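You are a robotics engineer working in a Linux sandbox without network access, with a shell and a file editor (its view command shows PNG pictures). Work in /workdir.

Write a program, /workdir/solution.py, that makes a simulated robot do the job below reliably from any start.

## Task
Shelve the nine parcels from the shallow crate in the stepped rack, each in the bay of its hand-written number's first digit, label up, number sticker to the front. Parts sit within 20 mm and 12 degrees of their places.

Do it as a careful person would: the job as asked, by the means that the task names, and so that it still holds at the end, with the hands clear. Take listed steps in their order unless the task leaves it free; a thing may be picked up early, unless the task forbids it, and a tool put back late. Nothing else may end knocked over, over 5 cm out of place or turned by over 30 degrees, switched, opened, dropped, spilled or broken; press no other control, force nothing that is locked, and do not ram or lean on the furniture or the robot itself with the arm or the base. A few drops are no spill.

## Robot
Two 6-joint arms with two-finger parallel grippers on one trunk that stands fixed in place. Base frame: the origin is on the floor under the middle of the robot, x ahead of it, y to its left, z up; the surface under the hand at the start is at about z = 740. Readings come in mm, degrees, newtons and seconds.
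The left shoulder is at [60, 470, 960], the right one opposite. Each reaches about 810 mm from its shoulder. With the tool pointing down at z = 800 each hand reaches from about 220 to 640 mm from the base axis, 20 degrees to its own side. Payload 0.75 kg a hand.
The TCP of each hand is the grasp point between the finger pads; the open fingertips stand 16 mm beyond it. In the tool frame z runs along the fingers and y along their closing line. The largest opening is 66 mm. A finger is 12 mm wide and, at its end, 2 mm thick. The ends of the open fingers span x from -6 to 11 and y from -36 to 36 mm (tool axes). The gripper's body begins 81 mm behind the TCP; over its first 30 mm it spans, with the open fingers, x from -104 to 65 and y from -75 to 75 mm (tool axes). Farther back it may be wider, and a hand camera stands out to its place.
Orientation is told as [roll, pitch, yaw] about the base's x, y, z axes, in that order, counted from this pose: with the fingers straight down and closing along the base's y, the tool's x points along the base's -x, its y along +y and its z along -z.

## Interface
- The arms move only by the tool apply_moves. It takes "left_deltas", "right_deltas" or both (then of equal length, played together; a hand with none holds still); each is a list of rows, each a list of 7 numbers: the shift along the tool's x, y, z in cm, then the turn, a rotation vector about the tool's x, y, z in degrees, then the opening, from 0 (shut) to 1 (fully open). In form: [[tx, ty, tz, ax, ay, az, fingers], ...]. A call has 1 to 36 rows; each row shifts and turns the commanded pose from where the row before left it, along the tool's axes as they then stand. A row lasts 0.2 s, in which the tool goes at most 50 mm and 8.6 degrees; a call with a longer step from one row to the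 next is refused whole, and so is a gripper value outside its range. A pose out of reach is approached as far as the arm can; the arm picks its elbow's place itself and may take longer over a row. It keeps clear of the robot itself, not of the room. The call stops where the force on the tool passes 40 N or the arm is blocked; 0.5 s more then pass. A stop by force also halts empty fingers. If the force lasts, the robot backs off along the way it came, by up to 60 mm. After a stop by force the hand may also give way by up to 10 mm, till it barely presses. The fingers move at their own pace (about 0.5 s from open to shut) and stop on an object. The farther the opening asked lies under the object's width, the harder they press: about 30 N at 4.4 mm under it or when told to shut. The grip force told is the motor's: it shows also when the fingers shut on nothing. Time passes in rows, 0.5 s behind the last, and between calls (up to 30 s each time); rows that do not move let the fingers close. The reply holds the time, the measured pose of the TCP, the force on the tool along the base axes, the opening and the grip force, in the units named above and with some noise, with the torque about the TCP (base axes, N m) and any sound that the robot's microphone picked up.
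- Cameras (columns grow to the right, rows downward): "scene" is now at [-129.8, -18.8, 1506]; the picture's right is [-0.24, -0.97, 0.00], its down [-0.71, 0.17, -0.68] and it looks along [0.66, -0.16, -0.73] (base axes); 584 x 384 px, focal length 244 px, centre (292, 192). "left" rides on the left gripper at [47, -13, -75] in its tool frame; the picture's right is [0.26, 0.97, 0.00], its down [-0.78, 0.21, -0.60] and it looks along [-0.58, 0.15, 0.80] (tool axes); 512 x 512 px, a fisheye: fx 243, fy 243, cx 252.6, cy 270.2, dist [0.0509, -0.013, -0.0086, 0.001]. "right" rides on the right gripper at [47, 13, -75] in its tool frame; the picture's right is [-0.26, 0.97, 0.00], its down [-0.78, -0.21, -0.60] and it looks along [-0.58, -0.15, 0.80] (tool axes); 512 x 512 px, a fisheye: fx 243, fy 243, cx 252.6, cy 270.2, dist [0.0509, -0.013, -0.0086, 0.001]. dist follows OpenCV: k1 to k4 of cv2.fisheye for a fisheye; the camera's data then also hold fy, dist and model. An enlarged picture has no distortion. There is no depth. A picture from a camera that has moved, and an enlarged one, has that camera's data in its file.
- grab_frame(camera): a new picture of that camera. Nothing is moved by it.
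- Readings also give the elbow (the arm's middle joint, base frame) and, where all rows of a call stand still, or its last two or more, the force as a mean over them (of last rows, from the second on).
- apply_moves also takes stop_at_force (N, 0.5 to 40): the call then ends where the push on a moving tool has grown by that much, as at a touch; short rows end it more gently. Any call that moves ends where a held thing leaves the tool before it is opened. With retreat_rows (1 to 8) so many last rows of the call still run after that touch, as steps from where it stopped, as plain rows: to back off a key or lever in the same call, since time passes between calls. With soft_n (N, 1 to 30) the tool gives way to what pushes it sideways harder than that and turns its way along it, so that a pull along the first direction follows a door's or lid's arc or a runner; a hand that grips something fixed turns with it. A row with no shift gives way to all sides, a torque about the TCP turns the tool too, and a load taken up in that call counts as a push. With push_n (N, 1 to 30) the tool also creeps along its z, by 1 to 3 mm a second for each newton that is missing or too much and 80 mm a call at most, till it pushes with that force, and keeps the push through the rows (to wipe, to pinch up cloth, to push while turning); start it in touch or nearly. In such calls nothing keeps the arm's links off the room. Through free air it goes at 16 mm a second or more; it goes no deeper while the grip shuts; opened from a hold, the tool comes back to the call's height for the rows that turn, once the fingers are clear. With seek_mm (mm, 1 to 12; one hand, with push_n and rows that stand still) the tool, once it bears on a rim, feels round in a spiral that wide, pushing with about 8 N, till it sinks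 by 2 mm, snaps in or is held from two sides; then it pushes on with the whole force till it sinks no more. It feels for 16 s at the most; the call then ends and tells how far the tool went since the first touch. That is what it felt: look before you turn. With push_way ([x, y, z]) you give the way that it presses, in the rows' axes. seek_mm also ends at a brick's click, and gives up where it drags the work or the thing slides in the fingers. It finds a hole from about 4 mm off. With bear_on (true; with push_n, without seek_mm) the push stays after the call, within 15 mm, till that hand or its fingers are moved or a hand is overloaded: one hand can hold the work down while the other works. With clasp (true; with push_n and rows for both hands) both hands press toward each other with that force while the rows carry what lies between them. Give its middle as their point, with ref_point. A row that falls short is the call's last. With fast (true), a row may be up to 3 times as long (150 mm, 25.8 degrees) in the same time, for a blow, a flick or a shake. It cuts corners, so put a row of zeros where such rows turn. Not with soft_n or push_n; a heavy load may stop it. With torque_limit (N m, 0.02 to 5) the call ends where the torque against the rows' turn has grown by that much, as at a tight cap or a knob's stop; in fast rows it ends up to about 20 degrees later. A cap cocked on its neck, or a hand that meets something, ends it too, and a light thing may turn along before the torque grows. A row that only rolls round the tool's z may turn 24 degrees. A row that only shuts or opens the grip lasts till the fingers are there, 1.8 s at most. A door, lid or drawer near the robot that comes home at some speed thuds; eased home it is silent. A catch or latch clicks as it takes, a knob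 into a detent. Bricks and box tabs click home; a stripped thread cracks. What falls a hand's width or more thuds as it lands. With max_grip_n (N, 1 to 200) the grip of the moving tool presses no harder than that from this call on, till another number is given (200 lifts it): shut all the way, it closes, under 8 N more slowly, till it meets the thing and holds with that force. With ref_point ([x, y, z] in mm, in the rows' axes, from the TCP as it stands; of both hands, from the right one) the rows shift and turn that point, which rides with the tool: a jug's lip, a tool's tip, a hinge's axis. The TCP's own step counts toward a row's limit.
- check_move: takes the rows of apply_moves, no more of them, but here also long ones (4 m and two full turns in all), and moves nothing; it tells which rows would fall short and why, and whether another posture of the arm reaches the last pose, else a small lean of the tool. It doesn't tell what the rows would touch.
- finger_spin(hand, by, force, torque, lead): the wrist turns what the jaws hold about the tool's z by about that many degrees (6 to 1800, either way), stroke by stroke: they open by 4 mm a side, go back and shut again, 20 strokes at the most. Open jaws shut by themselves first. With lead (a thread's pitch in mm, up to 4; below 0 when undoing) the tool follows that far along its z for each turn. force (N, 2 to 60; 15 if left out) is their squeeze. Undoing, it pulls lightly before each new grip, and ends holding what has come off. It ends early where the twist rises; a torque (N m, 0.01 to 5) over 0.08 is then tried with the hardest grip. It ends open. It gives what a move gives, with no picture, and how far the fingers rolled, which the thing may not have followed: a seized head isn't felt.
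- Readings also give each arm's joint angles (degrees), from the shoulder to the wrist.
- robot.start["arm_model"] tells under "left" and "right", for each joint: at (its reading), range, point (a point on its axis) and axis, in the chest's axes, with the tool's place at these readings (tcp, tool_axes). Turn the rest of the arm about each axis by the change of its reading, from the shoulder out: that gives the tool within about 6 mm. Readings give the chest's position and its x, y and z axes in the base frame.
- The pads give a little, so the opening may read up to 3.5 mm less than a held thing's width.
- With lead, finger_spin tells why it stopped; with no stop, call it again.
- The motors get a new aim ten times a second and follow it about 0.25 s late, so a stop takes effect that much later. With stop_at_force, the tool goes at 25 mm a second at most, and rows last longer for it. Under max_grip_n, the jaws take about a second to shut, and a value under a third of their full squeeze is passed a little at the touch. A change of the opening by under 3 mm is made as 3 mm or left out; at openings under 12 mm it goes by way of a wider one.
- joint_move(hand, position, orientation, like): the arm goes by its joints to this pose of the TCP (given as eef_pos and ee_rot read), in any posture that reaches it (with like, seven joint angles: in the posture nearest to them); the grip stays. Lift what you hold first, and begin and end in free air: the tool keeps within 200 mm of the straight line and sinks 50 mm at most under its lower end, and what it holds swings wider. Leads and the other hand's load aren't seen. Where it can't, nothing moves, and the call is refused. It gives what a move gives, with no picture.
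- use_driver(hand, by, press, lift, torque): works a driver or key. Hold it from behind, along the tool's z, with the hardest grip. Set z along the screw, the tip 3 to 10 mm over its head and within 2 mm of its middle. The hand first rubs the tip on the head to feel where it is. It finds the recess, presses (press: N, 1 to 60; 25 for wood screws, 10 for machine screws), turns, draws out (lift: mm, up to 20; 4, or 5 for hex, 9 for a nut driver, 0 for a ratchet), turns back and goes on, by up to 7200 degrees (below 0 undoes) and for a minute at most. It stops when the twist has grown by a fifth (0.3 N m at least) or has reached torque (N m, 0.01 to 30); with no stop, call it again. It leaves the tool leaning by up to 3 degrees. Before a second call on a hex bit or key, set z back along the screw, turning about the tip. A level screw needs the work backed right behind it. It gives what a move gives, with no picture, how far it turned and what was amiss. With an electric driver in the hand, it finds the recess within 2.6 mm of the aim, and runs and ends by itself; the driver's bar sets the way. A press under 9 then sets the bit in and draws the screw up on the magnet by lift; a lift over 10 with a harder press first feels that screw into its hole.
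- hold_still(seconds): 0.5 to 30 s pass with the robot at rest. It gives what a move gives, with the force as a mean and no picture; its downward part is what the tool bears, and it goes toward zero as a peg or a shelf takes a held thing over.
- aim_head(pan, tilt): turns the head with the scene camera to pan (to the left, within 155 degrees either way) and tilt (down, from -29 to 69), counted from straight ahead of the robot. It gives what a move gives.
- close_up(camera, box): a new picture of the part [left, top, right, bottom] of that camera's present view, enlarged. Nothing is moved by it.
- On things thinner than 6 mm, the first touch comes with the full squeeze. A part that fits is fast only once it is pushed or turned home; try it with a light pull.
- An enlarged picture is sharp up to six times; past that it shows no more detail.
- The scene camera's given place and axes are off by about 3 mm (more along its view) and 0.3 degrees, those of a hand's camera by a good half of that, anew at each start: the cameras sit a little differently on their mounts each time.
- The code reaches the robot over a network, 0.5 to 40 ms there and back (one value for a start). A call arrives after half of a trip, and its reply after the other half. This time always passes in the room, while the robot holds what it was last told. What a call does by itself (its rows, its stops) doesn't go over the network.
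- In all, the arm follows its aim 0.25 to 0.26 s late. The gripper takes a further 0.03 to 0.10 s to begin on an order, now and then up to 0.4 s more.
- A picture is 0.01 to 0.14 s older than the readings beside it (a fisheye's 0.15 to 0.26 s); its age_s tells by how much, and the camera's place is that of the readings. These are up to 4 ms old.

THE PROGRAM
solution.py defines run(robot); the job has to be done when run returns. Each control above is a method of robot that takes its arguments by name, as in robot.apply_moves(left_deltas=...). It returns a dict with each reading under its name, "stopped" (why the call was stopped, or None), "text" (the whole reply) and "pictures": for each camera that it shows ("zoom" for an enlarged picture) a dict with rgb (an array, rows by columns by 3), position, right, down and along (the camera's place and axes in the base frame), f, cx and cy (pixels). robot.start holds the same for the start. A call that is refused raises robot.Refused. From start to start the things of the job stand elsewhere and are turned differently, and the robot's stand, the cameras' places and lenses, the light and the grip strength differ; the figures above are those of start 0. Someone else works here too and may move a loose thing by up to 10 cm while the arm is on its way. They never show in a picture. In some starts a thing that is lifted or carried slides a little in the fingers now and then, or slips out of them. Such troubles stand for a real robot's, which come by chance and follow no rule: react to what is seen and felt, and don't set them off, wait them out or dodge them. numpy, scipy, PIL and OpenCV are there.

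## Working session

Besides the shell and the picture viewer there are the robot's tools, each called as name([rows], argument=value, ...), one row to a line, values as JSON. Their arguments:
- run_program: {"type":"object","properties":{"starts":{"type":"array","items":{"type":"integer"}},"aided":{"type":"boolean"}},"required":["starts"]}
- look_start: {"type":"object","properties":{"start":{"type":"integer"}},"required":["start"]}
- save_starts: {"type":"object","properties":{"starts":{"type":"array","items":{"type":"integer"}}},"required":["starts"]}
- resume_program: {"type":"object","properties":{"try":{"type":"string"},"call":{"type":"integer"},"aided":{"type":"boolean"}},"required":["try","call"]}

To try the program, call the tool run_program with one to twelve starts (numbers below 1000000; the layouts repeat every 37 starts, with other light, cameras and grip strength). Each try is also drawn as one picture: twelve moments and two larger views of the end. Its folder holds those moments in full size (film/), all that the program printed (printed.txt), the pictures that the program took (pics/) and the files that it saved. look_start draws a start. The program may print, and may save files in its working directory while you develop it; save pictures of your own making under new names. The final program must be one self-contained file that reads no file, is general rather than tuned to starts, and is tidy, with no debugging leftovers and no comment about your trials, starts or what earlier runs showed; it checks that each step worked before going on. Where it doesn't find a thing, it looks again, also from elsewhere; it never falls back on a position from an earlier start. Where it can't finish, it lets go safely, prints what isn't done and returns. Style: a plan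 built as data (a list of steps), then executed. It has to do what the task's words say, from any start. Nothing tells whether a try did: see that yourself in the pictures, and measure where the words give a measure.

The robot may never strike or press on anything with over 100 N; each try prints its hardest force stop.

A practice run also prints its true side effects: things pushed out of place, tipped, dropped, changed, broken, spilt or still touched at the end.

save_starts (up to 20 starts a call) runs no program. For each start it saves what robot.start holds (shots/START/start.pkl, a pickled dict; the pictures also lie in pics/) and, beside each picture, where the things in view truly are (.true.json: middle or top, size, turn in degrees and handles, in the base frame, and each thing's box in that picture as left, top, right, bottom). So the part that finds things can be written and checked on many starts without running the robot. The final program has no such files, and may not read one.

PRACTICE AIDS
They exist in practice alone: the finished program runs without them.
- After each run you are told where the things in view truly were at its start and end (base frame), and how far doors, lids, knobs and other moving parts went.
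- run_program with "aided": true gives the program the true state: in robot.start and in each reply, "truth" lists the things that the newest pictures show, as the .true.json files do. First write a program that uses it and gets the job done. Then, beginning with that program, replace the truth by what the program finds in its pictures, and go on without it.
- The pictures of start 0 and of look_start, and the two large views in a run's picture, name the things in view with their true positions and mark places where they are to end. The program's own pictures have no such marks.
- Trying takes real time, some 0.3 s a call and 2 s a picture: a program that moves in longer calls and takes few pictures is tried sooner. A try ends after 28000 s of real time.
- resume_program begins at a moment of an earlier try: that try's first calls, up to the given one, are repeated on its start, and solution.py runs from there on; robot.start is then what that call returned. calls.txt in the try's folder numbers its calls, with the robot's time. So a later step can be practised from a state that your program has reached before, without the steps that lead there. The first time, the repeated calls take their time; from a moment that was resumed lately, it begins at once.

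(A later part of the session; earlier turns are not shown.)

```bash
cd /workdir && wc -l src/*.py && cat src/a_head.py src/b_geom.py src/c_arm.py
```

```text
   27 src/a_head.py
  152 src/b_geom.py
  239 src/c_arm.py
  158 src/d_rack.py
  238 src/e_parcels.py
   99 src/e_reading.py
  102 src/f_scene.py
   61 src/g_hold.py
  201 src/g_plan.py
  293 src/h_job.py
   54 src/i_run.py
 1624 total
"""Shelve nine numbered parcels from the crate in the stepped rack.

The head camera finds the rack, the crate and the parcels.  The hand cameras
sight the rack's number plates to learn how far each arm truly is from its
readings, and measure every parcel again just before it is gripped.  A parcel
that the right hand cannot shelve in one go (too far off, or sticker to the
back) is first set down on the flat deck between the arms.

Lengths are in mm and angles in degrees.  A heading is a direction in the floor
plane, counted from the base's x; a pitch leans the fingers towards the heading.
"""
from dataclasses import dataclass, field, replace
from itertools import product

import cv2
import numpy as np
from scipy.linalg import block_diag
from scipy.ndimage import map_coordinates
from scipy.optimize import least_squares, linear_sum_assignment
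from scipy.spatial.transform import Rotation

UP = np.array([0.0, 0.0, 1.0])
SPAN = np.array([-1.0, 1.0])
TABLE_Z = 740.0
DECK_Z = 833.0
DECK_EDGE = 185.0


# ---------------------------------------------------------------- geometry

def turn(rotvec):
    """Rotation matrix of a rotation vector in degrees."""
    return Rotation.from_rotvec(np.asarray(rotvec, float), degrees=True).as_matrix()


def turn_of(matrix):
    return Rotation.from_matrix(matrix).as_rotvec(degrees=True)


def about_z(angle):
    c, s = np.cos(np.radians(angle)), np.sin(np.radians(angle))
    return np.array([[c, -s, 0.0], [s, c, 0.0], [0.0, 0.0, 1.0]])


def wrap(angle, period=360.0):
    return (angle + period / 2) % period - period / 2


def unit(v):
    return v / np.maximum(np.linalg.norm(v, axis=-1, keepdims=True), 1e-9)


def first(pair):
    return pair[0]


def tool_axes(heading, pitch):
    return about_z(heading) @ turn([0, -pitch, 0]) @ np.diag([-1.0, 1.0, -1.0])


def lattice(*axes):
    return np.array(list(product(*axes)), float)


@dataclass
class Pose:
    """A pose of a hand whose fingers close on a level line."""
    position: np.ndarray
    heading: float
    pitch: float

    @property
    def axes(self):
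        return tool_axes(self.heading, self.pitch)

    def shifted(self, ahead=0.0, left=0.0, up=0.0):
        return replace(self, position=self.position + about_z(self.heading) @ [ahead, left, up])

    def offset(self, point):
        """How far a point lies ahead, to the left and above."""
        return (point - self.position) @ about_z(self.heading)


@dataclass
class Box:
    """An upright box: middle of its foot, heading, and length, width, height."""
    foot: np.ndarray
    heading: float
    size: np.ndarray

    @property
    def top(self):
        return self.foot + UP * self.size[2]

    def world(self, points):
        return np.asarray(points, float) @ about_z(self.heading).T + self.foot

    def local(self, points):
        return (np.asarray(points, float) - self.foot) @ about_z(self.heading)

    def moved(self, ahead, left, swing):
        return Box(self.world([ahead, left, 0]), wrap(self.heading + swing), self.size)

    def part(self, x, y, z):
        """The box spanned by three ranges in this box's own axes."""
        return Box(self.world([np.mean(x), np.mean(y), z[0]]), self.heading, np.ptp([x, y, z], axis=1).astype(float))

    def distance(self, points):
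        """Signed distance of points from the box."""
        over = np.abs(self.local(points) - UP * self.size[2] / 2) - self.size / 2
        return np.linalg.norm(np.maximum(over, 0), axis=-1) + np.minimum(over.max(-1), 0)

    def skin(self):
        """Points spread over the edges and faces."""
        return self.world(lattice(np.linspace(-0.5, 0.5, 5), (-0.5, 0, 0.5), (0, 0.5, 1)) * self.size)


class View:
    """A picture with the camera that took it."""

    def __init__(self, picture):
        self.rgb = np.asarray(picture["rgb"])
        self.position = np.array(picture["position"], float)
        axes = np.column_stack([picture["right"], picture["down"], picture["along"]])
        self.axes = Rotation.from_matrix(axes).as_matrix()
        self.focal = np.array([picture["f"], picture.get("fy", picture["f"])], float)
        self.centre = np.array([picture["cx"], picture["cy"]], float)
        self.fisheye = np.array(picture["dist"], float) if picture.get("model") == "fisheye" else None

    def moved(self, pivot, shift, rotation):
        """The same picture, its camera turned about a pivot and then shifted."""
        other = object.__new__(View)
        other.__dict__.update(self.__dict__)
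        other.position = rotation @ (self.position - pivot) + pivot + shift
        other.axes = rotation @ self.axes
        return other

    def project(self, points):
        c = (np.asarray(points, float) - self.position) @ self.axes
        if self.fisheye is None:
            scale = 1 / np.maximum(c[..., 2], 1e-3)
        else:
            radius = np.maximum(np.hypot(c[..., 0], c[..., 1]), 1e-9)
            angle = np.minimum(np.arctan2(radius, c[..., 2]), 1.5)
            scale = angle * np.polyval([*self.fisheye[::-1], 1], angle ** 2) / radius
        return c[..., :2] * scale[..., None] * self.focal + self.centre

    def sample(self, image, pixels, outside=np.nan):
        return map_coordinates(image, [pixels[..., 1] - 0.5, pixels[..., 0] - 0.5], order=1, cval=outside)

    def flatten(self, image, middle, heading, length, width, step):
        """Map of a level plane as seen from above, with the heading pointing up."""
        rows = length / 2 - (np.arange(round(length / step)) + 0.5) * step
        columns = width / 2 - (np.arange(round(width / step)) + 0.5) * step
        frame = about_z(heading)
        points = middle + rows[:, None, None] * frame[:, 0] + columns[None, :, None] * frame[:, 1]
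        pixels = (self.project(points) - 0.5).astype(np.float32)
        return cv2.remap(image, pixels[..., 0], pixels[..., 1], cv2.INTER_LINEAR)


def contrast(view, image, inside, outside):
    """How much brighter an image is at one set of points than at another."""
    values = [view.sample(image, view.project(points), 0.0).mean(-1) for points in (inside, outside)]
    return values[0] - values[1]


def best_place(view, image, inside, outside, spots, headings):
    """The spot and heading at which a pattern of points shows the most contrast."""
    scores = np.array([contrast(view, image, *(spots[:, None] + points @ about_z(heading).T
                                               for points in (inside, outside))) for heading in headings])
    row, column = np.unravel_index(scores.argmax(), scores.shape)
    return spots[column], float(headings[row])


def best_turns(view, pivot, image, inside, outside):
    """Small turns of a camera, ranked by the contrast that a pattern of points then shows."""
    turns = lattice(*[np.arange(-9, 9.1, 1.5)] * 3)
    turned_back = [(points - pivot) @ turn(turns) + pivot for points in (inside, outside)]
    return turns[np.argsort(-contrast(view, image, *turned_back))]

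# ---------------------------------------------------------------- arms

class Trouble(Exception):
    """A step did not work out; the job goes on from a fresh look."""


class Arm:
    """One arm: its kinematics, what is known of its reading errors, and its moves.

    Poses given to and returned by the public methods are true poses.  The
    reading errors are joint offsets (6), a shift (3) and tilt (2) of the
    shoulder, link lengths (3) and sag under weight (2), kept in a Kalman filter.
    """
    ERROR_SPREAD = np.array([2, 1.2, 1.2, 4, 2, 3, 6, 6, 6, 0.5, 0.5, 2, 2, 1.5, 0.3, 0.3])
    UNMODELLED = np.diag(np.array([0.8, 0.8, 0.8, 0.25, 0.25, 0.2]) ** 2)
    SHOULDER_CRANK = 11.3
    GIVE = np.array([0.33, 0.46, 0.46, 1.3, 1.0, 0.0])
    SLACK = np.array([0.06, -0.03, 0.38, 0.08, 0.2, 0.0])
    SLACK_PER_LEVER = np.array([0, 0.0016, 0, 0, 0, 0])
    SLACK_BIAS = np.array([0, -0.37, -0.17, 0, 0, 0])

    def __init__(self, link, side):
        self.link, self.side = link, side
        self.sign = 1.0 if side == "left" else -1.0
        model = link.state["arm_model"][side]
        points = np.array(model["point"] + [model["tcp"]]) + link.state["chest position"]
        self.shoulder = points[1]
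        self.upper, self.fore, self.hand = (np.linalg.norm(points[a] - points[b]) for a, b in ((3, 1), (5, 3), (7, 5)))
        self.load = 0.0
        self.opening = 1.0
        self.off_centre = []
        self.forget_errors()

    def forget_errors(self):
        self.errors = np.zeros(len(self.ERROR_SPREAD))
        self.covariance = np.diag(self.ERROR_SPREAD ** 2)

    def squint(self):
        """How far left of the fingers' middle the camera sees what they hold."""
        return sum(self.off_centre) / (len(self.off_centre) + 0.6)

    def reading(self, name):
        return self.link.state[f"{self.side}_{name}"]

    def read_pose(self):
        axes = Rotation.from_euler("xyz", self.reading("ee_rot"), degrees=True).as_matrix() @ tool_axes(0, 0)
        return np.array(self.reading("eef_pos"), float), axes

    def skeleton(self, position, axes):
        """Elbow, wrist and the six joint axes for a pose as read."""
        wrist = position - self.hand * axes[:, 2]
        span = np.linalg.norm(wrist - self.shoulder)
        along = (wrist - self.shoulder) / span
        hinge = unit(np.cross(UP, along))
        ahead = min((span ** 2 + self.upper ** 2 - self.fore ** 2) / (2 * span), self.upper)
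        elbow = self.shoulder + ahead * along + np.sqrt(self.upper ** 2 - ahead ** 2) * np.cross(along, hinge)
        forearm = unit(wrist - elbow)
        return elbow, wrist, [UP, hinge, hinge, forearm, unit(np.cross(forearm, axes[:, 2])), axes[:, 2]]

    def ease(self, position, axes):
        """How far a true pose lies inside the arm's range: 1 is ample, below 0 is out."""
        position, axes = self.to_reading(position, axes, rounds=1)
        elbow, wrist, joints = self.skeleton(position, axes)
        span = np.linalg.norm(wrist - self.shoulder)
        upper = elbow - self.shoulder
        lean = np.degrees(np.arctan2(upper @ np.cross(joints[1], UP), upper[2])) - self.SHOULDER_CRANK
        bend = np.degrees(np.arccos(np.clip(joints[3] @ joints[5], -1, 1)))
        twist = np.degrees(np.arccos(np.clip(joints[1] @ joints[4], -1, 1)))
        spin = np.degrees(np.arccos(np.clip(joints[4] @ axes[:, 1], -1, 1)))
        return min(1.0, (self.upper + self.fore - 8 - span) / 35, (span - 140) / 40, (68 - lean) / 8,
                   (bend - 8) / 20, (122 - bend) / 10, (115 - twist) / 25, (168 - spin) / 15)

    def to_true(self, position, axes, errors=None):
        e = self.errors if errors is None else errors
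        elbow, wrist, joints = self.skeleton(position, axes)
        outward = np.cross(joints[1], UP)
        angles = e[:6].copy()
        angles[1:3] += e[14:16] * ((wrist - [self.shoulder, elbow]) @ outward - [400, 250]) / 200
        stretch = [unit(elbow - self.shoulder) * e[11], joints[3] * e[12], joints[5] * e[13]]
        position = position + sum(stretch)
        pivots = [self.shoulder] * 2 + [elbow + stretch[0]] + [wrist + stretch[0] + stretch[1]] * 3
        turns = turn(np.vstack([[e[9], e[10], 0], np.array(joints) * angles[:, None]]))
        for rotation, pivot in zip(turns[::-1], ([self.shoulder] + pivots)[::-1]):
            position, axes = rotation @ (position - pivot) + pivot, rotation @ axes
        return position + e[6:9], axes

    def to_reading(self, position, axes, rounds=3):
        p, a = position, axes
        for _ in range(rounds):
            got_p, got_a = self.to_true(p, a)
            p, a = p + position - got_p, a @ got_a.T @ axes
        return p, a

    def pose(self):
        return self.to_true(*self.read_pose())

    def as_pose(self):
        position, axes = self.pose()
        heading = np.degrees(np.arctan2(-axes[0, 1], axes[1, 1]))
        return Pose(position, heading, np.degrees(np.arctan2(axes[:, 2] @ about_z(heading)[:, 0], -axes[2, 2])))

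    def sensitivity(self):
        """Derivative of the present true pose (shift, turn) by the errors."""
        read = self.read_pose()
        position, axes = self.to_true(*read)
        nudged = (self.to_true(*read, self.errors + 0.01 * step) for step in np.eye(len(self.errors)))
        return np.array([np.r_[p - position, turn_of(a @ axes.T)] for p, a in nudged]).T / 0.01

    def doubt(self):
        """Covariance of the present true pose."""
        jacobian = self.sensitivity()
        return jacobian @ self.covariance @ jacobian.T + self.UNMODELLED

    def learn(self, offset, information):
        """Take in a sighting whose best fit, given the present doubt, moves the hand by `offset`."""
        jacobian, scatter = self.sensitivity(), np.linalg.inv(information + 1e-6 * np.eye(6))
        seen = offset + scatter @ np.linalg.solve(self.doubt(), offset)
        gain = self.covariance @ jacobian.T @ np.linalg.inv(self.doubt() + scatter)
        self.errors = self.errors + gain @ seen
        self.covariance = self.covariance - gain @ jacobian @ self.covariance

    def look(self):
        """A picture of the hand camera, placed where the camera truly is."""
        return self.placed(self.link.grab(self.side))

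    def placed(self, view):
        (read_p, read_a), (true_p, true_a) = self.read_pose(), self.pose()
        return view.moved(read_p, true_p - read_p, true_a @ read_a.T)

    def angles(self, position, axes):
        """The six joint angles of a pose as read."""
        elbow, _, joints = self.skeleton(position, axes)
        upper = unit(elbow - self.shoulder)
        before = np.array([[0.0, 1.0, 0.0], UP, upper, joints[1], joints[3], joints[4]])
        after = np.array([joints[1], upper, joints[3], joints[4], joints[5], axes[:, 1]])
        return np.degrees(np.arctan2((np.cross(before, after) * joints).sum(1), (before * after).sum(1)))

    def lag(self):
        """How far each joint is held back by friction, as the motors' torques tell."""
        elbow, wrist, joints = self.skeleton(*self.read_pose())
        force = np.array(self.reading("force")) + UP * self.load
        levers = (wrist - [self.shoulder, self.shoulder, elbow]) / 1000
        moments = np.vstack([np.cross(levers, force), [self.reading("moment")] * 3])
        return -self.GIVE * (moments * joints).sum(1)

    def slack(self, position, axes):
        """The lag of each joint while it turns."""
        return self.SLACK + self.SLACK_PER_LEVER * np.linalg.norm((position - self.hand * axes[:, 2] - self.shoulder)[:2])

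    def command(self, position, axes, lag):
        """The pose to ask for so that the joints, lagging and sagging, come to rest at a pose as read."""
        offsets = lag - self.slack(position, axes) * [0, 0.7, 0.7, 0, 0, 0]
        return self.to_true(position, axes, np.r_[offsets, np.zeros(len(self.errors) - 6)])

    def follow(self, poses, rest=3, **options):
        """Run through true poses, one row each; returns why the arm stopped early, if it did."""
        lag, angles = self.lag(), self.angles(*self.read_pose())
        position, axes = self.command(*self.read_pose(), lag)
        rows = []
        for pose in poses:
            read = self.to_reading(*pose)
            change = wrap(self.angles(*read) - angles)
            turning = np.abs(change) > 0.1
            lag = np.where(turning, (np.sign(change) + self.SLACK_BIAS) * self.slack(*read), lag)
            angles = angles + change * turning
            p, a = self.command(*read, lag)
            shift, spin = p - position, turn_of(axes.T @ a)
            parts = int(max(np.linalg.norm(shift) / 48, np.linalg.norm(spin) / 8.3)) + 1
            for _ in range(parts):
                rows.append([*(axes.T @ shift / parts / 10), *(spin / parts), self.opening])
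                axes = axes @ turn(spin / parts)
            position = p
        rows += [[0, 0, 0, 0, 0, 0, self.opening]] * rest
        for start in range(0, len(rows), 36):
            batch = [[float(v) for v in row] for row in rows[start:start + 36]]
            reply = self.link.call("apply_moves", **{f"{self.side}_deltas": batch}, **options)
            if reply["stopped"]:
                return reply["stopped"]
        return None

    def line(self, position, axes, pace):
        """Poses on the straight way from here, `pace` mm apart."""
        p, a = self.pose()
        spin = turn_of(axes @ a.T)
        count = int(max(np.linalg.norm(position - p) / pace, np.linalg.norm(spin) / 5, 2)) + 1
        return [(p + (position - p) * t, turn(spin * t) @ a) for t in np.arange(1, count + 1) / count]

    def slide(self, pose, pace=15.0):
        """Go straight to a pose; returns the miss along the heading, to its left and upward."""
        stopped = self.follow(self.line(pose.position, pose.axes, pace))
        if stopped:
            raise Trouble(f"the {self.side} hand was stopped: {stopped}")
        return pose.offset(self.pose()[0])

    def descend(self, pose, entry):
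        """Come straight down to a pose; returns how far the hand stayed above it.

        The soft joints keep best to their line while they go on sinking, so the hand
        is lined up on the way, before the tight part begins `entry` mm above the pose.
        """
        for extra in (14, 9, 5, 2, 12, 7, 3, 0):
            miss = self.slide(pose.shifted(up=entry + extra), pace=7.0)
            if extra < 10 and abs(miss[1]) < 1.3 and abs(miss[0]) < 3:
                break
        for height in (entry * 0.45, entry * 0.15, 0, 0):
            miss = self.slide(pose.shifted(up=height), pace=6.0)
            if miss[2] > 8 or height == 0 and miss[2] < 2:
                break
        return miss[2] + height

    def set_opening(self, opening, rest=3, **options):
        self.opening = float(np.clip(opening, 0, 1))
        return self.follow([], rest=rest, **options)


class Link:
    """The robot, with its latest readings."""

    def __init__(self, robot):
        self.robot = robot
        self.state = dict(robot.start)

    def call(self, control, **arguments):
        try:
            reply = getattr(self.robot, control)(**arguments)
        except self.robot.Refused as refusal:
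            raise Trouble(f"{control} was refused: {refusal}") from None
        self.state.update(reply)
        return reply

    def grab(self, camera):
        return View(self.call("grab_frame", camera=camera)["pictures"][camera])

    def enlarge(self, camera, view, points):
        """An enlarged picture of the part of a camera's view that holds some points."""
        pixels = np.clip(view.project(points), 0, view.rgb.shape[1::-1])
        box = [int(value) for value in (*pixels.min(0), *np.ceil(pixels.max(0)))]
        return View(self.call("close_up", camera=camera, box=box)["pictures"]["zoom"])
```

```bash
cd /workdir && cat src/f_scene.py src/g_hold.py src/g_plan.py
```

```text
# ---------------------------------------------------------------- what is known of the room

DECK = Box(np.array([DECK_EDGE - 250, 0, DECK_Z - 20]), 0.0, np.array([500.0, 1200.0, 20.0]))
RELAY_SPOT = np.array([DECK_EDGE - 95, 0.0, DECK_Z])
PLACE_TOLERANCE = 16.0
TURN_TOLERANCE = 8.0


def area_around(point):
    return Box(np.array([*point[:2], TABLE_Z]), 0.0, np.array([400.0, 520.0, 150.0]))


@dataclass
class Scene:
    rack: Box = None
    crate: Box = None
    parcels: dict = field(default_factory=dict)

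    def loose(self):
        return [number for number, parcel in self.parcels.items() if not (parcel.shelved or parcel.lost)]

    def lost(self):
        return [number for number, parcel in self.parcels.items() if parcel.lost]

    def on_deck(self):
        return [number for number in self.loose() if DECK.distance(self.parcels[number].box.foot) < 15]

    def likely_spots(self):
        return self.crate.foot, self.rack.foot, RELAY_SPOT + [60, 0, 0]

    def in_bay(self, number):
        """Where a parcel belongs."""
        return Box(self.rack.world(bay_middle(number)), self.rack.heading, self.parcels[number].box.size)

    def sits_right(self, number, box):
        bay = self.in_bay(number)
        return (np.linalg.norm(box.foot - bay.foot) < PLACE_TOLERANCE
                and abs(wrap(box.heading - bay.heading)) < TURN_TOLERANCE)

    def settled(self, box, eye):
        """A box slid along the line of sight from an eye till it stands on the rack, deck, crate or table."""
        half, floor = CRATE_SIZE[:2] / 2, (0, CRATE_FLOOR - TABLE_Z)
        for support in (*rack_steps(self.rack)[::-1], DECK, self.crate.part(half[0] * SPAN, half[1] * SPAN, floor)):
            standing = at_level(box, eye, support.top[2])
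            if support.distance(standing.foot) < 1:
                return standing
        return at_level(box, eye, TABLE_Z)

    def obstacles(self, without=()):
        boxes = [DECK, *(rack_parts(self.rack) if self.rack else []), *(crate_walls(self.crate) if self.crate else [])]
        return boxes + [parcel.box for number, parcel in self.parcels.items() if not (number in without or parcel.lost)]

    def highest_near(self, box, number):
        """Top of the highest thing around a box, leaving out one parcel."""
        return max([other.top[2] for other in self.obstacles(without=[number]) if other.distance(box.skin()).min() < 70],
                   default=box.foot[2])

    def is_parcel(self, number, view, likeness, box):
        """Whether a match is good, and better than that of any other parcel at the same place."""
        return likeness > GOOD_LIKENESS and all(parcel.match(view, box, 8, (-3, 0, 3))[0] < likeness
                                                for other, parcel in self.parcels.items() if other != number)

    def confirm(self, number, view):
        """A parcel's box, if a view shows it about where it was."""
        parcel = self.parcels[number]
        likeness, box = parcel.match(view, self.settled(parcel.box, view.position), 16, range(-6, 7, 2))
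        return box if self.is_parcel(number, view, likeness, box) else None

    def update_around(self, number, view):
        """Take the places of a parcel's neighbours from a view."""
        for other in self.loose():
            parcel = self.parcels[other]
            if other != number and self.parcels[number].box.distance(parcel.box.skin()).min() < 50:
                parcel.box = self.confirm(other, view) or parcel.box

    def search(self, number, view, area):
        """A parcel's box, if a view shows it label up anywhere in an area."""
        parcel, matches = self.parcels[number], []
        rise = UP * parcel.box.size[2]
        for level in (CRATE_FLOOR, TABLE_Z + STEPS[0]["floor"], DECK_Z):
            for _, top, heading in search_top(view, top_picture(*parcel.sightings[0]), [*area.foot[:2], level] + rise,
                                              *area.size[:2] + 100):
                box = self.settled(Box(top - rise, heading, parcel.box.size), view.position)
                matches.append(parcel.match(view, box, 8, (-4, -2, 0, 2, 4)))
        return next((box for likeness, box in sorted(matches, key=first, reverse=True)[:4]
                     if self.is_parcel(number, view, likeness, box)), None)

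    def find_lost(self, sights):
        """Find the lost parcels in views of areas, first where they were and then anywhere."""
        def take(number, box):
            if box:
                parcel = self.parcels[number]
                parcel.box, parcel.lost, parcel.shelved = box, False, self.sits_right(number, box)

        for view, _ in sights:
            for number in self.lost():
                take(number, self.confirm(number, view))
        for view, area in sights:
            for number in self.lost():
                take(number, self.search(number, view, area))


# ---------------------------------------------------------------- a parcel in the hand

@dataclass
class Hold:
    """How a parcel sits in a hand: the TCP's place over the middle of its foot, and the fingers' lean."""
    side: str
    number: int
    backwards: bool
    ahead: float
    up: float
    pitch: float

    def pose_for(self, box):
        """The hand's pose that puts the held parcel where this box is."""
        return Pose(box.foot, box.heading + 180 * self.backwards, self.pitch).shifted(self.ahead, 0, self.up)

    def in_tool(self, points):
        """From the parcel's axes to the tool's."""
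        pose = self.pose_for(Box(np.zeros(3), 0.0, None))
        return (points - pose.position) @ pose.axes


class HoldWatch:
    """Follows a held parcel by the pattern that its top and near end showed to the hand camera at the grip."""

    def __init__(self, view, pose, hold, size):
        position, axes = pose
        self.view, self.first = view.moved(position, -position, axes.T), hold
        length, width, height = size
        across = np.arange(4 - width / 2, width / 2 - 3, 2.5)
        near = length / 2 if hold.backwards else -length / 2
        top = lattice(np.arange(3 - length / 2, length / 2 - 2, 2.5), across, [height])
        end = lattice([near], across, np.arange(3, height - 2, 2.5))
        points = np.vstack([top, end])
        normals = np.vstack([np.tile(UP, (len(top), 1)), np.tile([np.sign(near), 0, 0], (len(end), 1))])
        rays = self.view.position - hold.in_tool(points)
        facing = (unit(rays) * (hold.in_tool(points + normals) - hold.in_tool(points))).sum(1)
        seen = (facing > 0.2) & (-unit(rays) @ self.view.axes[:, 2] > 0.6)
        self.points, self.weights = points[seen], facing[seen] / facing[seen].sum()

    def shades(self, rgb, blur, holds):
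        """The pattern that a picture shows on the parcel, for each way it might be held."""
        grey = np.log(rgb.min(-1).astype(np.float32) + 10)
        image = cv2.GaussianBlur(grey, (0, 0), blur) - cv2.GaussianBlur(grey, (0, 0), 3 * blur)
        values = self.view.sample(image, self.view.project([hold.in_tool(self.points) for hold in holds]), 0.0)
        return unit((values - (values @ self.weights)[:, None]) * np.sqrt(self.weights))

    def find(self, rgb, hold):
        """How the parcel sits in a new picture: (likeness, hold)."""
        for blur, *changes in ((5, range(-15, 16, 3), range(-9, 34, 3), range(-24, 25, 6)),
                               (3, *[np.arange(-3, 3.1, 1.5)] * 2, range(-6, 7, 2)),
                               (1.5, *[np.arange(-1, 1.1, 0.5)] * 2, range(-2, 3))):
            changes = lattice(*changes)
            holds = [replace(hold, ahead=hold.ahead + ahead, up=hold.up + up, pitch=hold.pitch + pitch)
                     for ahead, up, pitch in changes]
            likeness = self.shades(rgb, blur, holds) @ self.shades(self.view.rgb, blur, [self.first])[0]
            best = np.argmax(likeness - 0.001 * np.linalg.norm(changes, axis=1))
            hold = holds[best]
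        return float(likeness[best]), hold

# ---------------------------------------------------------------- planning

GRIP_DEPTH = 15.0
FINGER_END = 16.0
WIDEST_GAP = 66.0
PITCHES = (0, 10, 18, 26, 34, 42, 48)
CAMERA_SEAT = (47.0, -75.0)
TRAVEL_ROOM = 30.0
RELAY_COST = 3.0
UNFIT = 100.0


@dataclass
class Step:
    """One entry of the plan: `action` names the method of Job that carries it out."""
    action: str
    side: str = None
    number: int = None
    backwards: bool = False
    pitch: float = 0.0
    heading: float = 0.0
    distance: float = 0.0


def finger_points(gap):
    """Points on the outside of the fingers, in the tool's axes."""
    return np.array([(x * (8 + 0.2 * k) + 2, y * (gap / 2 + 2 + 0.37 * k), FINGER_END - k)
                     for k, x, y in product(range(0, 71, 7), SPAN, SPAN)])


def hand_points(arm, gap):
    """Points on the outside of a hand, in the tool's axes."""
    rail = lattice((-33, 33), np.linspace(-75, 75, 7), (-81, -111))
    mount = lattice((-104, -65), (-22, 0, 22), (-81, -135))
    camera = lattice((42, 54, 65), np.array([-13, 0, 13]) - 13 * arm.sign, (-70, -95))
    wrist = lattice((-40, 40), (-40, 40), (-160, -220))
    return np.vstack([finger_points(gap), rail, mount, camera, wrist])


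def grip_on(box, backwards, pitch):
    return Pose(box.top - UP * min(GRIP_DEPTH, box.size[2] - 47), box.heading + 180 * backwards, pitch)


def on_deck(heading, box):
    return Box(RELAY_SPOT, heading, box.size)


def clearances(points, poses, obstacles):
    """Least distance of points that ride with the tool from each obstacle."""
    cloud = np.vstack([points @ pose.axes.T + pose.position for pose in poses])
    return np.array([obstacle.distance(cloud).min() for obstacle in obstacles])


def fit_fingers(grip, width, obstacles):
    """The opening and the step to the left that leave the fingers most room between a parcel and its neighbours."""
    def room(choice):
        gap, aside = choice
        inside = (gap - width) / 2 - abs(aside)
        outside = clearances(finger_points(gap), [grip.shifted(left=aside)], obstacles).min()
        return (min(inside, outside + 2) if inside >= 2.5 else -UNFIT) + 0.05 * inside

    return max(product(WIDEST_GAP - np.array([0, 4, 8]), np.arange(-6, 6.1, 0.5)), key=room)


def roomier_place(box, obstacles):
    """A place close to a box where it can be dragged to and leaves the fingers more room."""
    def room(place):
        sides = place.part(SPAN * box.size[0] / 2, SPAN * box.size[1] / 2, (30, box.size[2])).skin()
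        body = min(obstacle.distance(sides).min() for obstacle in obstacles)
        fingers = clearances(finger_points(WIDEST_GAP), [grip_on(place, False, 0)], obstacles).min()
        return min(fingers, 8) + 2 * min(body, 4) - 0.05 * np.linalg.norm(place.foot - box.foot)

    return max((box.moved(ahead, left, 0) for ahead, left in product((-15, 0, 15), range(-24, 25, 4))), key=room)


def strain(arm, grip, rise):
    """Cost of the arm's posture at a grip and at `rise` above it."""
    ease = min(arm.ease(pose.position, pose.axes) for pose in (grip, grip.shifted(up=rise)))
    return UNFIT if ease < 0 else 4 * (1 - ease) ** 2 + grip.pitch / 60


def crowding(arm, grip, gap, obstacles):
    """Cost of each obstacle's nearness to a hand at a grip."""
    room = clearances(hand_points(arm, gap), [grip], obstacles)
    return np.minimum((np.maximum(6 - room, 0) / 4) ** 2, UNFIT)


def ways_to_shelve(arms, scene, number):
    """All ways of taking one parcel to its bay.

    Each is (steps, own cost, cost of each other parcel where it lies, cost of each other parcel in its bay).
    """
    right, box = arms["right"], scene.parcels[number].box
    others = [n for n in scene.loose() if n != number]
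    lying = [scene.parcels[n].box for n in others]
    shelved = [scene.in_bay(n) for n in others]
    fixed = scene.obstacles(without=scene.loose())
    rise = max(box.size[2] * 0.5, scene.crate.top[2] - box.foot[2]) + 10

    def cost_at(arm, place, backwards, pitch, gap, height):
        grip = grip_on(place, backwards, pitch)
        return strain(arm, grip, height) + crowding(arm, grip, gap, fixed).sum()

    def by_number(costs):
        return dict(zip(others, costs))

    picks = {}
    for side, backwards, pitch in product(arms, (False, True), PITCHES):
        cost = cost_at(arms[side], box, backwards, pitch, WIDEST_GAP, rise)
        if cost < UNFIT:
            picks[side, backwards, pitch] = cost, by_number(
                crowding(arms[side], grip_on(box, backwards, pitch), WIDEST_GAP, lying))
    ways = []
    for pitch in PITCHES[:-1]:
        goal = scene.in_bay(number)
        placing = cost_at(right, goal, False, pitch, box.size[1] + 4, DIVIDER_HEIGHT + 15)
        if placing >= UNFIT:
            continue
        beside = by_number(crowding(right, grip_on(goal, False, pitch), box.size[1] + 4, shelved))
        last = [Step("pick", "right", number, False, pitch), Step("shelve", "right", number)]
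        if ("right", False, pitch) in picks:
            cost, among = picks["right", False, pitch]
            ways.append((last, cost + placing, among, beside))
        if number in scene.on_deck() and ("right", False, pitch) in picks:
            continue
        again = {backwards: cost_at(right, on_deck(180.0 * backwards, box), False, pitch, WIDEST_GAP, 50)
                 for backwards in (False, True)}
        for (side, backwards, first_pitch), (cost, among) in picks.items():
            relay = [Step("pick", side, number, backwards, first_pitch),
                     Step("relay", side, number, heading=180.0 * backwards)]
            ways.append((relay + last, cost + RELAY_COST + again[backwards] + placing, among, beside))
    return ways


def make_plan(arms, scene):
    """The list of steps that shelves the loose parcels in the order that leaves the hands most room."""
    ways = {number: ways_to_shelve(arms, scene, number) for number in scene.loose()}
    tables = {number: (np.array([way[1] for way in options]),
                       *({other: np.array([way[k][other] for way in options]) for other in options[0][k]}
                         for k in (2, 3)))
              for number, options in ways.items() if options}
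    on_the_deck = set(scene.on_deck()) & set(tables)
    best = {frozenset(): (0.0, [])}
    for _ in tables:
        longer = {}
        for done, (cost, steps) in best.items():
            for number in on_the_deck - done or set(tables) - done:
                own, among, beside = tables[number]
                costs = own + sum(beside[other] if other in done else among[other] for other in among)
                key, total = done | {number}, cost + costs.min()
                if key not in longer or total < longer[key][0]:
                    longer[key] = total, steps + ways[number][costs.argmin()][0]
        best = longer
    return next(iter(best.values()))[1]


def outlook(arm, point, distance, heading):
    """A pose from which the hand camera sees a point clear of the fingers, as nearly from above as can be."""
    choices = lattice(range(0, 61, 5), range(-60, 61, 15), (0, 50, 100, 200))
    for pitch, swing, farther in sorted(choices, key=lambda choice: np.abs(choice) @ [1, 0.3, 0.15]):
        axes = tool_axes(heading + swing, pitch)
        pose = Pose(point - axes @ [CAMERA_SEAT[0], 0, CAMERA_SEAT[1] + distance + farther], heading + swing, pitch)
        if pose.position[2] > point[2] + 90 and arm.ease(pose.position, pose.axes) > 0.4:
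            return pose
    raise Trouble(f"the {arm.side} hand has no view of {point.round()}")


def route(arm, goal, points, obstacles, pace=35.0):
    """Poses that take the hand to a goal, swinging round the shoulder and over what is in the way."""
    def polar(pose):
        x, y, _ = pose.position - arm.hand * pose.axes[:, 2] - arm.shoulder
        azimuth = np.degrees(np.arctan2(y, x))
        return np.array([np.hypot(x, y), azimuth, pose.position[2], wrap(pose.heading - azimuth), pose.pitch])

    def pose_of(radius, azimuth, height, swing, pitch):
        level = arm.shoulder + about_z(azimuth)[:, 0] * radius + arm.hand * tool_axes(azimuth + swing, pitch)[:, 2]
        return Pose(np.array([*level[:2], height]), azimuth + swing, pitch)

    here = arm.as_pose()
    start, end = polar(here), polar(goal)
    wanted = np.minimum(clearances(points, [here, goal], obstacles), TRAVEL_ROOM)
    candidates = []
    for higher, inward in sorted(product((0, 25, 50, 90, 130), (0, 40, 90)), key=sum):
        knots = np.array([start + (end - start) * t + [-inward * bulge, 0, higher * bulge, 0, 0]
                          for t, bulge in ((0, 0), (0.05, 0.6), (0.25, 1), (0.75, 1), (0.95, 0.6), (1, 0))])
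        poses = []
        for a, b in zip(knots, knots[1:]):
            count = int(max(np.linalg.norm(pose_of(*b).position - pose_of(*a).position) / pace,
                            abs((b - a)[[1, 3]].sum()) / 7, abs(b - a)[4] / 6)) + 1
            poses += [pose_of(*(a + (b - a) * k / count)) for k in range(1, count + 1)]
        room = (clearances(points, poses, obstacles) - wanted).min()
        ease = min(arm.ease(pose.position, pose.axes) for pose in poses[::2])
        candidates.append((min(room, 0) + 60 * min(ease, 0), poses))
        if candidates[-1][0] > -3:
            break
    poses = max(candidates, key=first)[1]
    if (clearances(points, poses, obstacles) < np.minimum(wanted - 3, 4)).any():
        raise Trouble(f"no clear way for the {arm.side} hand")
    return [(pose.position, pose.axes) for pose in poses]
```

```bash
cd /workdir && cat src/h_job.py src/i_run.py
```

```text
# ---------------------------------------------------------------- doing the job

PARKING = {"left": Pose(np.array([280.0, 600.0, 1100.0]), 0, 0), "right": Pose(np.array([280.0, -700.0, 1100.0]), 0, 0)}
WAITING = {"left": Pose(np.array([330.0, 470.0, 1040.0]), 0, 0), "right": Pose(np.array([330.0, -470.0, 1040.0]), 0, 0)}
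TABLE_SPOTS = ((470, 130), (470, 400), (470, -140), (300, 130))
BAYS = 9
GRIP_FORCE = 14.0
PARCEL_WEIGHT = 1.6
HOVER = 60.0
PRESS = 6.0
SIDESTEPS = (0.0, 2.5, -2.5)


class Job:
    def __init__(self, robot):
        self.link = Link(robot)
        self.arms = {side: Arm(self.link, side) for side in ("left", "right")}
        self.scene = Scene()
        self.hold = None
        self.watch = None
        self.head = None

    def execute(self, steps):
        for step in steps:
            getattr(self, step.action)(step)

    # moves

    def outline(self, arm):
        """Points on a hand and on what it holds."""
        points = hand_points(arm, arm.reading("finger_gap"))
        if self.hold and self.hold.side == arm.side:
            size = self.scene.parcels[self.hold.number].box.size
            points = np.vstack([points, self.hold.in_tool(Box(np.zeros(3), 0.0, size).skin())])
        return points

    def obstacles(self):
        return self.scene.obstacles(without=[self.hold.number] if self.hold else [])

    def travel(self, arm, goal):
        stopped = arm.follow(route(arm, goal, self.outline(arm), self.obstacles()))
        if stopped or np.linalg.norm(arm.pose()[0] - goal.position) > 25:
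            raise Trouble(f"the {arm.side} hand did not get through: {stopped}")

    def take_turn(self, side):
        """Send the other hand out of the way and return this one."""
        for other in self.arms.values():
            if other.side != side and other.sign * other.pose()[0][1] < 450:
                self.travel(other, WAITING[other.side])
        return self.arms[side]

    def rise(self, arm, height):
        """Straight up by `height`, or as far as the arm reaches."""
        here = arm.as_pose()
        while height > 15 and arm.ease(here.position + UP * height, here.axes) < 0:
            height -= 5
        arm.slide(here.shifted(up=height), pace=10.0)

    # steps

    def park(self, step):
        arm, goal = self.arms[step.side], PARKING[step.side]
        if self.scene.rack is None:
            arm.slide(goal, pace=35.0)
        else:
            self.travel(arm, goal)

    def enlarge(self, box):
        return self.link.enlarge("scene", self.head, box.skin())

    def find_rack(self, step):
        self.link.call("aim_head", pan=step.heading, tilt=step.pitch)
        self.head = self.link.grab("scene")
        rack = self.measure_rack(spot_rack(self.head))
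        if rack is None:
            raise Trouble("the rack is not to be seen")
        self.scene.rack = rack

    def measure_rack(self, rough):
        return fit_rack(self.enlarge(replace(rough, size=RACK_SIZE + [60, 60, -80])), rough)

    def find_parcels(self, step):
        patch = np.array([380.0, 500.0, USUAL_PARCEL[2] + 5])
        for spot in TABLE_SPOTS:
            for _ in range(3):
                area = Box(np.array([*spot, TABLE_Z]), 0.0, patch)
                view = self.enlarge(area)
                labels = find_labels(view, area.top, *patch[:2] + 60)[:BAYS]
                if len(labels) < 2:
                    break
                middle = np.mean([box.top[:2] for box in labels], axis=0)
                if len(labels) == BAYS and np.abs(middle - spot).max() < 40:
                    headings = np.median([box.heading for box in labels]) + np.arange(-8, 9)
                    self.scene.crate = find_crate(view, middle, 45, headings)
                    self.scene.parcels = {-k: Parcel(box, [(view, box)]) for k, box in enumerate(labels)}
                    return
                spot = middle
        raise Trouble("the nine parcels are not to be seen")

    def sight_parcels(self, step):
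        arm, crate = self.take_turn(step.side), self.scene.crate
        self.travel(arm, outlook(arm, crate.top + UP * 15, step.distance, step.heading))
        sight_labels(arm, list(self.scene.parcels.values()))

    def photograph(self, step):
        arm = self.arms[step.side]
        view = arm.look()
        for parcel in self.scene.parcels.values():
            corners = parcel.box.part((-70, 70), (-42, 42), (parcel.box.size[2],) * 2).skin()
            parcel.note(arm.placed(self.link.enlarge(arm.side, view, corners)))

    def read_labels(self, step):
        parcels = list(self.scene.parcels.values())
        if min(len(parcel.sightings) for parcel in parcels) < 3:
            raise Trouble("the hands did not see every parcel")
        for parcel in parcels:
            square_up(parcel)
            square_up(parcel)
            parcel.reframe(0, 0, 180 * upside_down(parcel))
        numbers, lead = assign_numbers(parcels)
        if lead < 0.5:
            raise Trouble("the numbers are not clear")
        self.scene.parcels = dict(zip(numbers, parcels))

    def sight_plates(self, step):
        for arm in self.arms.values():
            arm.forget_errors()
        arm, rack, sightings = self.arms["right"], self.scene.rack, 0
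        for x, y, z, heading, pitch in ((-110, 0, 260, 0, 12), (-100, -110, 220, 20, 20),
                                        (-40, 120, 250, -20, 5), (-90, 150, 210, 10, 25)):
            pose = Pose(rack.world([x, y, z]), rack.heading + heading, pitch)
            while arm.ease(pose.position, pose.axes) < 0.3:
                pose = replace(pose, position=pose.position + (WAITING["right"].position - pose.position) * 0.1)
            self.travel(arm, pose)
            sightings += sight_rack(arm, arm.look(), rack) >= ENOUGH_EDGES
        if sightings < 2:
            raise Trouble("the right hand did not see the rack's plates")

    def find_again(self, step):
        """Find the crate and every parcel anew, and judge which parcels sit in their bays."""
        scene = self.scene
        scene.crate = refind_crate(self.enlarge(area_around(scene.crate.foot)), scene.crate)
        for parcel in scene.parcels.values():
            parcel.lost, parcel.shelved = True, False
        for spots in (scene.likely_spots(), TABLE_SPOTS):
            if scene.lost():
                scene.find_lost([(self.enlarge(area), area) for area in map(area_around, spots)])

    def seek(self, step):
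        """Look with a hand for the parcels that the head did not find."""
        for area in map(area_around, self.scene.likely_spots()):
            if self.scene.lost():
                arm = self.take_turn(step.side)
                self.travel(arm, outlook(arm, area.foot + UP * 110, 280, 0))
                self.scene.find_lost([(arm.look(), area)])

    def check_rack(self, step):
        """Raise trouble if the head sees the rack elsewhere than it was."""
        rack, seen = self.scene.rack, self.measure_rack(self.scene.rack)
        if seen and np.abs(seen.world(PLATES) - rack.world(PLATES)).max() > 6:
            self.scene.rack = seen
            raise Trouble("the rack has moved")

    def measure(self, number, view):
        """Take a parcel's place from the view of a hand above it."""
        parcel = self.scene.parcels[number]
        likeness, box = parcel.locate(view, 22)
        if not self.scene.is_parcel(number, view, likeness, box):
            raise Trouble(f"parcel {number} is not where it was")
        parcel.box = box

    def check_grip(self, arm):
        if not 38 < arm.reading("finger_gap") < 62:
            raise Trouble(f"parcel {self.hold.number} is not in the hand")

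    def check_hold(self, arm, view):
        """See whether the held parcel has slid in the fingers."""
        self.check_grip(arm)
        likeness, hold = self.watch.find(view.rgb, self.hold)
        if likeness > 0.5:
            self.hold = hold

    def pick(self, step):
        arm, parcel = self.take_turn(step.side), self.scene.parcels[step.number]
        self.reach_for(arm, step)
        arm.set_opening(0, rest=6, max_grip_n=GRIP_FORCE)
        here, box = arm.as_pose(), parcel.box
        ahead, _, up = -here.offset(box.foot)
        self.hold, arm.load = Hold(step.side, step.number, step.backwards, ahead, up, here.pitch), PARCEL_WEIGHT
        self.check_grip(arm)
        view = arm.look()
        likeness, gripped = parcel.match(view, box, 8, (-2, 0, 2))
        if likeness > GOOD_LIKENESS:
            arm.off_centre.append(np.clip(here.offset(gripped.foot)[1], -4, 4))
        self.watch = HoldWatch(view, arm.pose(), self.hold, box.size)
        self.rise(arm, max(self.scene.highest_near(box, step.number) - box.foot[2], 10) + 28)
        self.check_hold(arm, arm.look())
        if self.hold.up > max(box.size[2] - 2, up + 5):
            self.set_down(arm, box, 10)
            raise Trouble(f"parcel {step.number} slid too far to be carried")

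    def reach_for(self, arm, step):
        """Hover over a parcel, measure it and bring the open fingers down its sides."""
        scene, parcel = self.scene, self.scene.parcels[step.number]
        arm.opening = 1.0
        grip = grip_on(parcel.box, step.backwards, step.pitch)
        clear = max(scene.highest_near(parcel.box, step.number), parcel.box.top[2])
        self.travel(arm, grip.shifted(up=max(clear + 32 - grip.position[2], HOVER)))
        view = arm.look()
        self.measure(step.number, view)
        scene.update_around(step.number, view)
        grip, around = grip_on(parcel.box, step.backwards, step.pitch), scene.obstacles(without=[step.number])
        gap, aside = fit_fingers(grip, parcel.box.size[1] + 2, around)
        aside += SIDESTEPS[parcel.missed_grips % len(SIDESTEPS)] - arm.squint()
        arm.opening = gap / WIDEST_GAP
        if arm.descend(grip.shifted(left=aside), GRIP_DEPTH + FINGER_END + 6) > 7:
            parcel.missed_grips += 1
            position, axes = arm.pose()
            if (position + FINGER_END * axes[:, 2])[2] < parcel.box.top[2] - 10:
                self.drag(arm, parcel, roomier_place(parcel.box, around))
            raise Trouble(f"the fingers met something beside parcel {step.number}")
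        parcel.missed_grips = 0

    def drag(self, arm, parcel, place):
        """Pinch a parcel by as much of it as the fingers reach and draw it to a place close by."""
        here = arm.as_pose()
        arm.slide(here, pace=3.0)
        arm.set_opening(0, rest=6, max_grip_n=GRIP_FORCE)
        arm.slide(replace(here, position=here.position + place.foot - parcel.box.foot), pace=3.0)
        arm.set_opening(1)
        parcel.box, parcel.missed_grips = place, 0

    def set_down(self, arm, place, guarded):
        """Lower the held parcel till it stands at a place, let go and rise; the last `guarded` mm are tight."""
        parcel = self.scene.parcels[self.hold.number]
        pose = self.hold.pose_for(place)
        short = arm.descend(pose.shifted(up=-PRESS), guarded + PRESS) - PRESS
        if short > 14 and guarded > 14:
            raise Trouble(f"parcel {self.hold.number} met something on the way down")
        for depth in (2 * PRESS, 3 * PRESS):
            if short < PRESS + 2.5 - depth:
                short = arm.slide(pose.shifted(up=-depth), pace=4.0)[2] - depth
        arm.set_opening((arm.reading("finger_gap") + 8) / WIDEST_GAP)
        parcel.box, self.hold, arm.load = place, None, 0.0
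        self.rise(arm, HOVER + 10)

    def relay(self, step):
        arm = self.take_turn(step.side)
        place = on_deck(step.heading, self.scene.parcels[step.number].box)
        self.travel(arm, self.hold.pose_for(place).shifted(up=42))
        self.check_hold(arm, arm.look())
        self.set_down(arm, place, 8)

    def shelve(self, step):
        arm, parcel = self.take_turn(step.side), self.scene.parcels[step.number]
        place = self.scene.in_bay(step.number).moved(-2, 0, 0)
        above = TABLE_Z + STEPS[1]["floor"] + DIVIDER_HEIGHT + 30 - place.foot[2]
        self.travel(arm, self.hold.pose_for(place).shifted(-12, 0, above))
        self.check_rack(step)
        view = arm.look()
        sight_rack(arm, view, self.scene.rack)
        self.check_hold(arm, view)
        self.set_down(arm, place, DIVIDER_HEIGHT + 5)
        self.measure(step.number, arm.look())
        parcel.shelved = self.scene.sits_right(step.number, parcel.box)
        if not parcel.shelved:
            raise Trouble(f"parcel {step.number} does not sit right")

    def free_hands(self, step):
        """Lift both hands clear; a parcel that is still held is set down on the deck."""
        if self.hold and not 38 < self.arms[self.hold.side].reading("finger_gap") < 62:
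            arm = self.arms[self.hold.side]
            self.hold, arm.load = None, 0.0
            arm.set_opening(1)
        for arm in self.arms.values():
            if arm.pose()[0][2] < 940:
                self.rise(arm, min(960 - arm.pose()[0][2], 110))
        if self.hold:
            self.relay(Step("relay", self.hold.side, self.hold.number, heading=180.0 * self.hold.backwards))

    def let_go(self, step):
        """Lower a parcel that is still held till it stands on something, and leave it there."""
        if self.hold:
            arm = self.arms[self.hold.side]
            here = arm.as_pose()
            for depth in np.arange(10, here.position[2] - TABLE_Z - 20, 10):
                if arm.slide(here.shifted(up=-depth), pace=5.0)[2] > 8:
                    break
            self.hold, arm.load = None, 0.0
            arm.set_opening(1)
            self.rise(arm, HOVER + 10)


HEAD_AIMS = ((0, 54), (-18, 48), (18, 60), (0, 44))
ROUNDS = 30


def look_around(pan, tilt):
    return [Step("free_hands"), Step("park", "left"), Step("park", "right"), Step("find_rack", heading=pan, pitch=tilt)]


SURVEY = [Step("find_parcels"), Step("sight_plates"),
          Step("sight_parcels", "right", heading=10, distance=280),
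          Step("sight_parcels", "right", heading=35, distance=340),
          Step("sight_parcels", "left", heading=-30, distance=380),
          Step("sight_parcels", "left", heading=10, distance=250),
          Step("sight_parcels", "left", heading=-15, distance=330),
          Step("photograph", "left"), Step("check_rack"), Step("read_labels")]
REVIEW = [Step("find_again")]
SEEK = [Step("seek", "right"), Step("seek", "left")]
LEAVE = [Step("let_go"), Step("free_hands"), Step("park", "left"), Step("park", "right")]


def attempt(job, steps):
    """Whether a list of steps was carried out to its end."""
    try:
        job.execute(steps)
        return True
    except (Trouble, ValueError, cv2.error) as trouble:
        print(trouble)
        return False


def after_looking(job, steps):
    """Whether a list of steps was carried out after a look around, the head aimed anew for each attempt."""
    return any(attempt(job, look_around(*aim) + steps) for aim in HEAD_AIMS)


def run(robot):
    job = Job(robot)
    if after_looking(job, SURVEY):
        for _ in range(ROUNDS):
            plan = make_plan(job.arms, job.scene)
            if not plan:
                break
            attempt(job, plan)
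            if not after_looking(job, REVIEW):
                break
            for step in SEEK:
                attempt(job, [step])
    left_over = [number for number in range(1, BAYS + 1)
                 if number not in job.scene.parcels or not job.scene.parcels[number].shelved]
    if left_over:
        attempt(job, LEAVE)
    print(f"Not shelved: the parcels for bays {left_over}." if left_over else "All nine parcels are shelved.")
```

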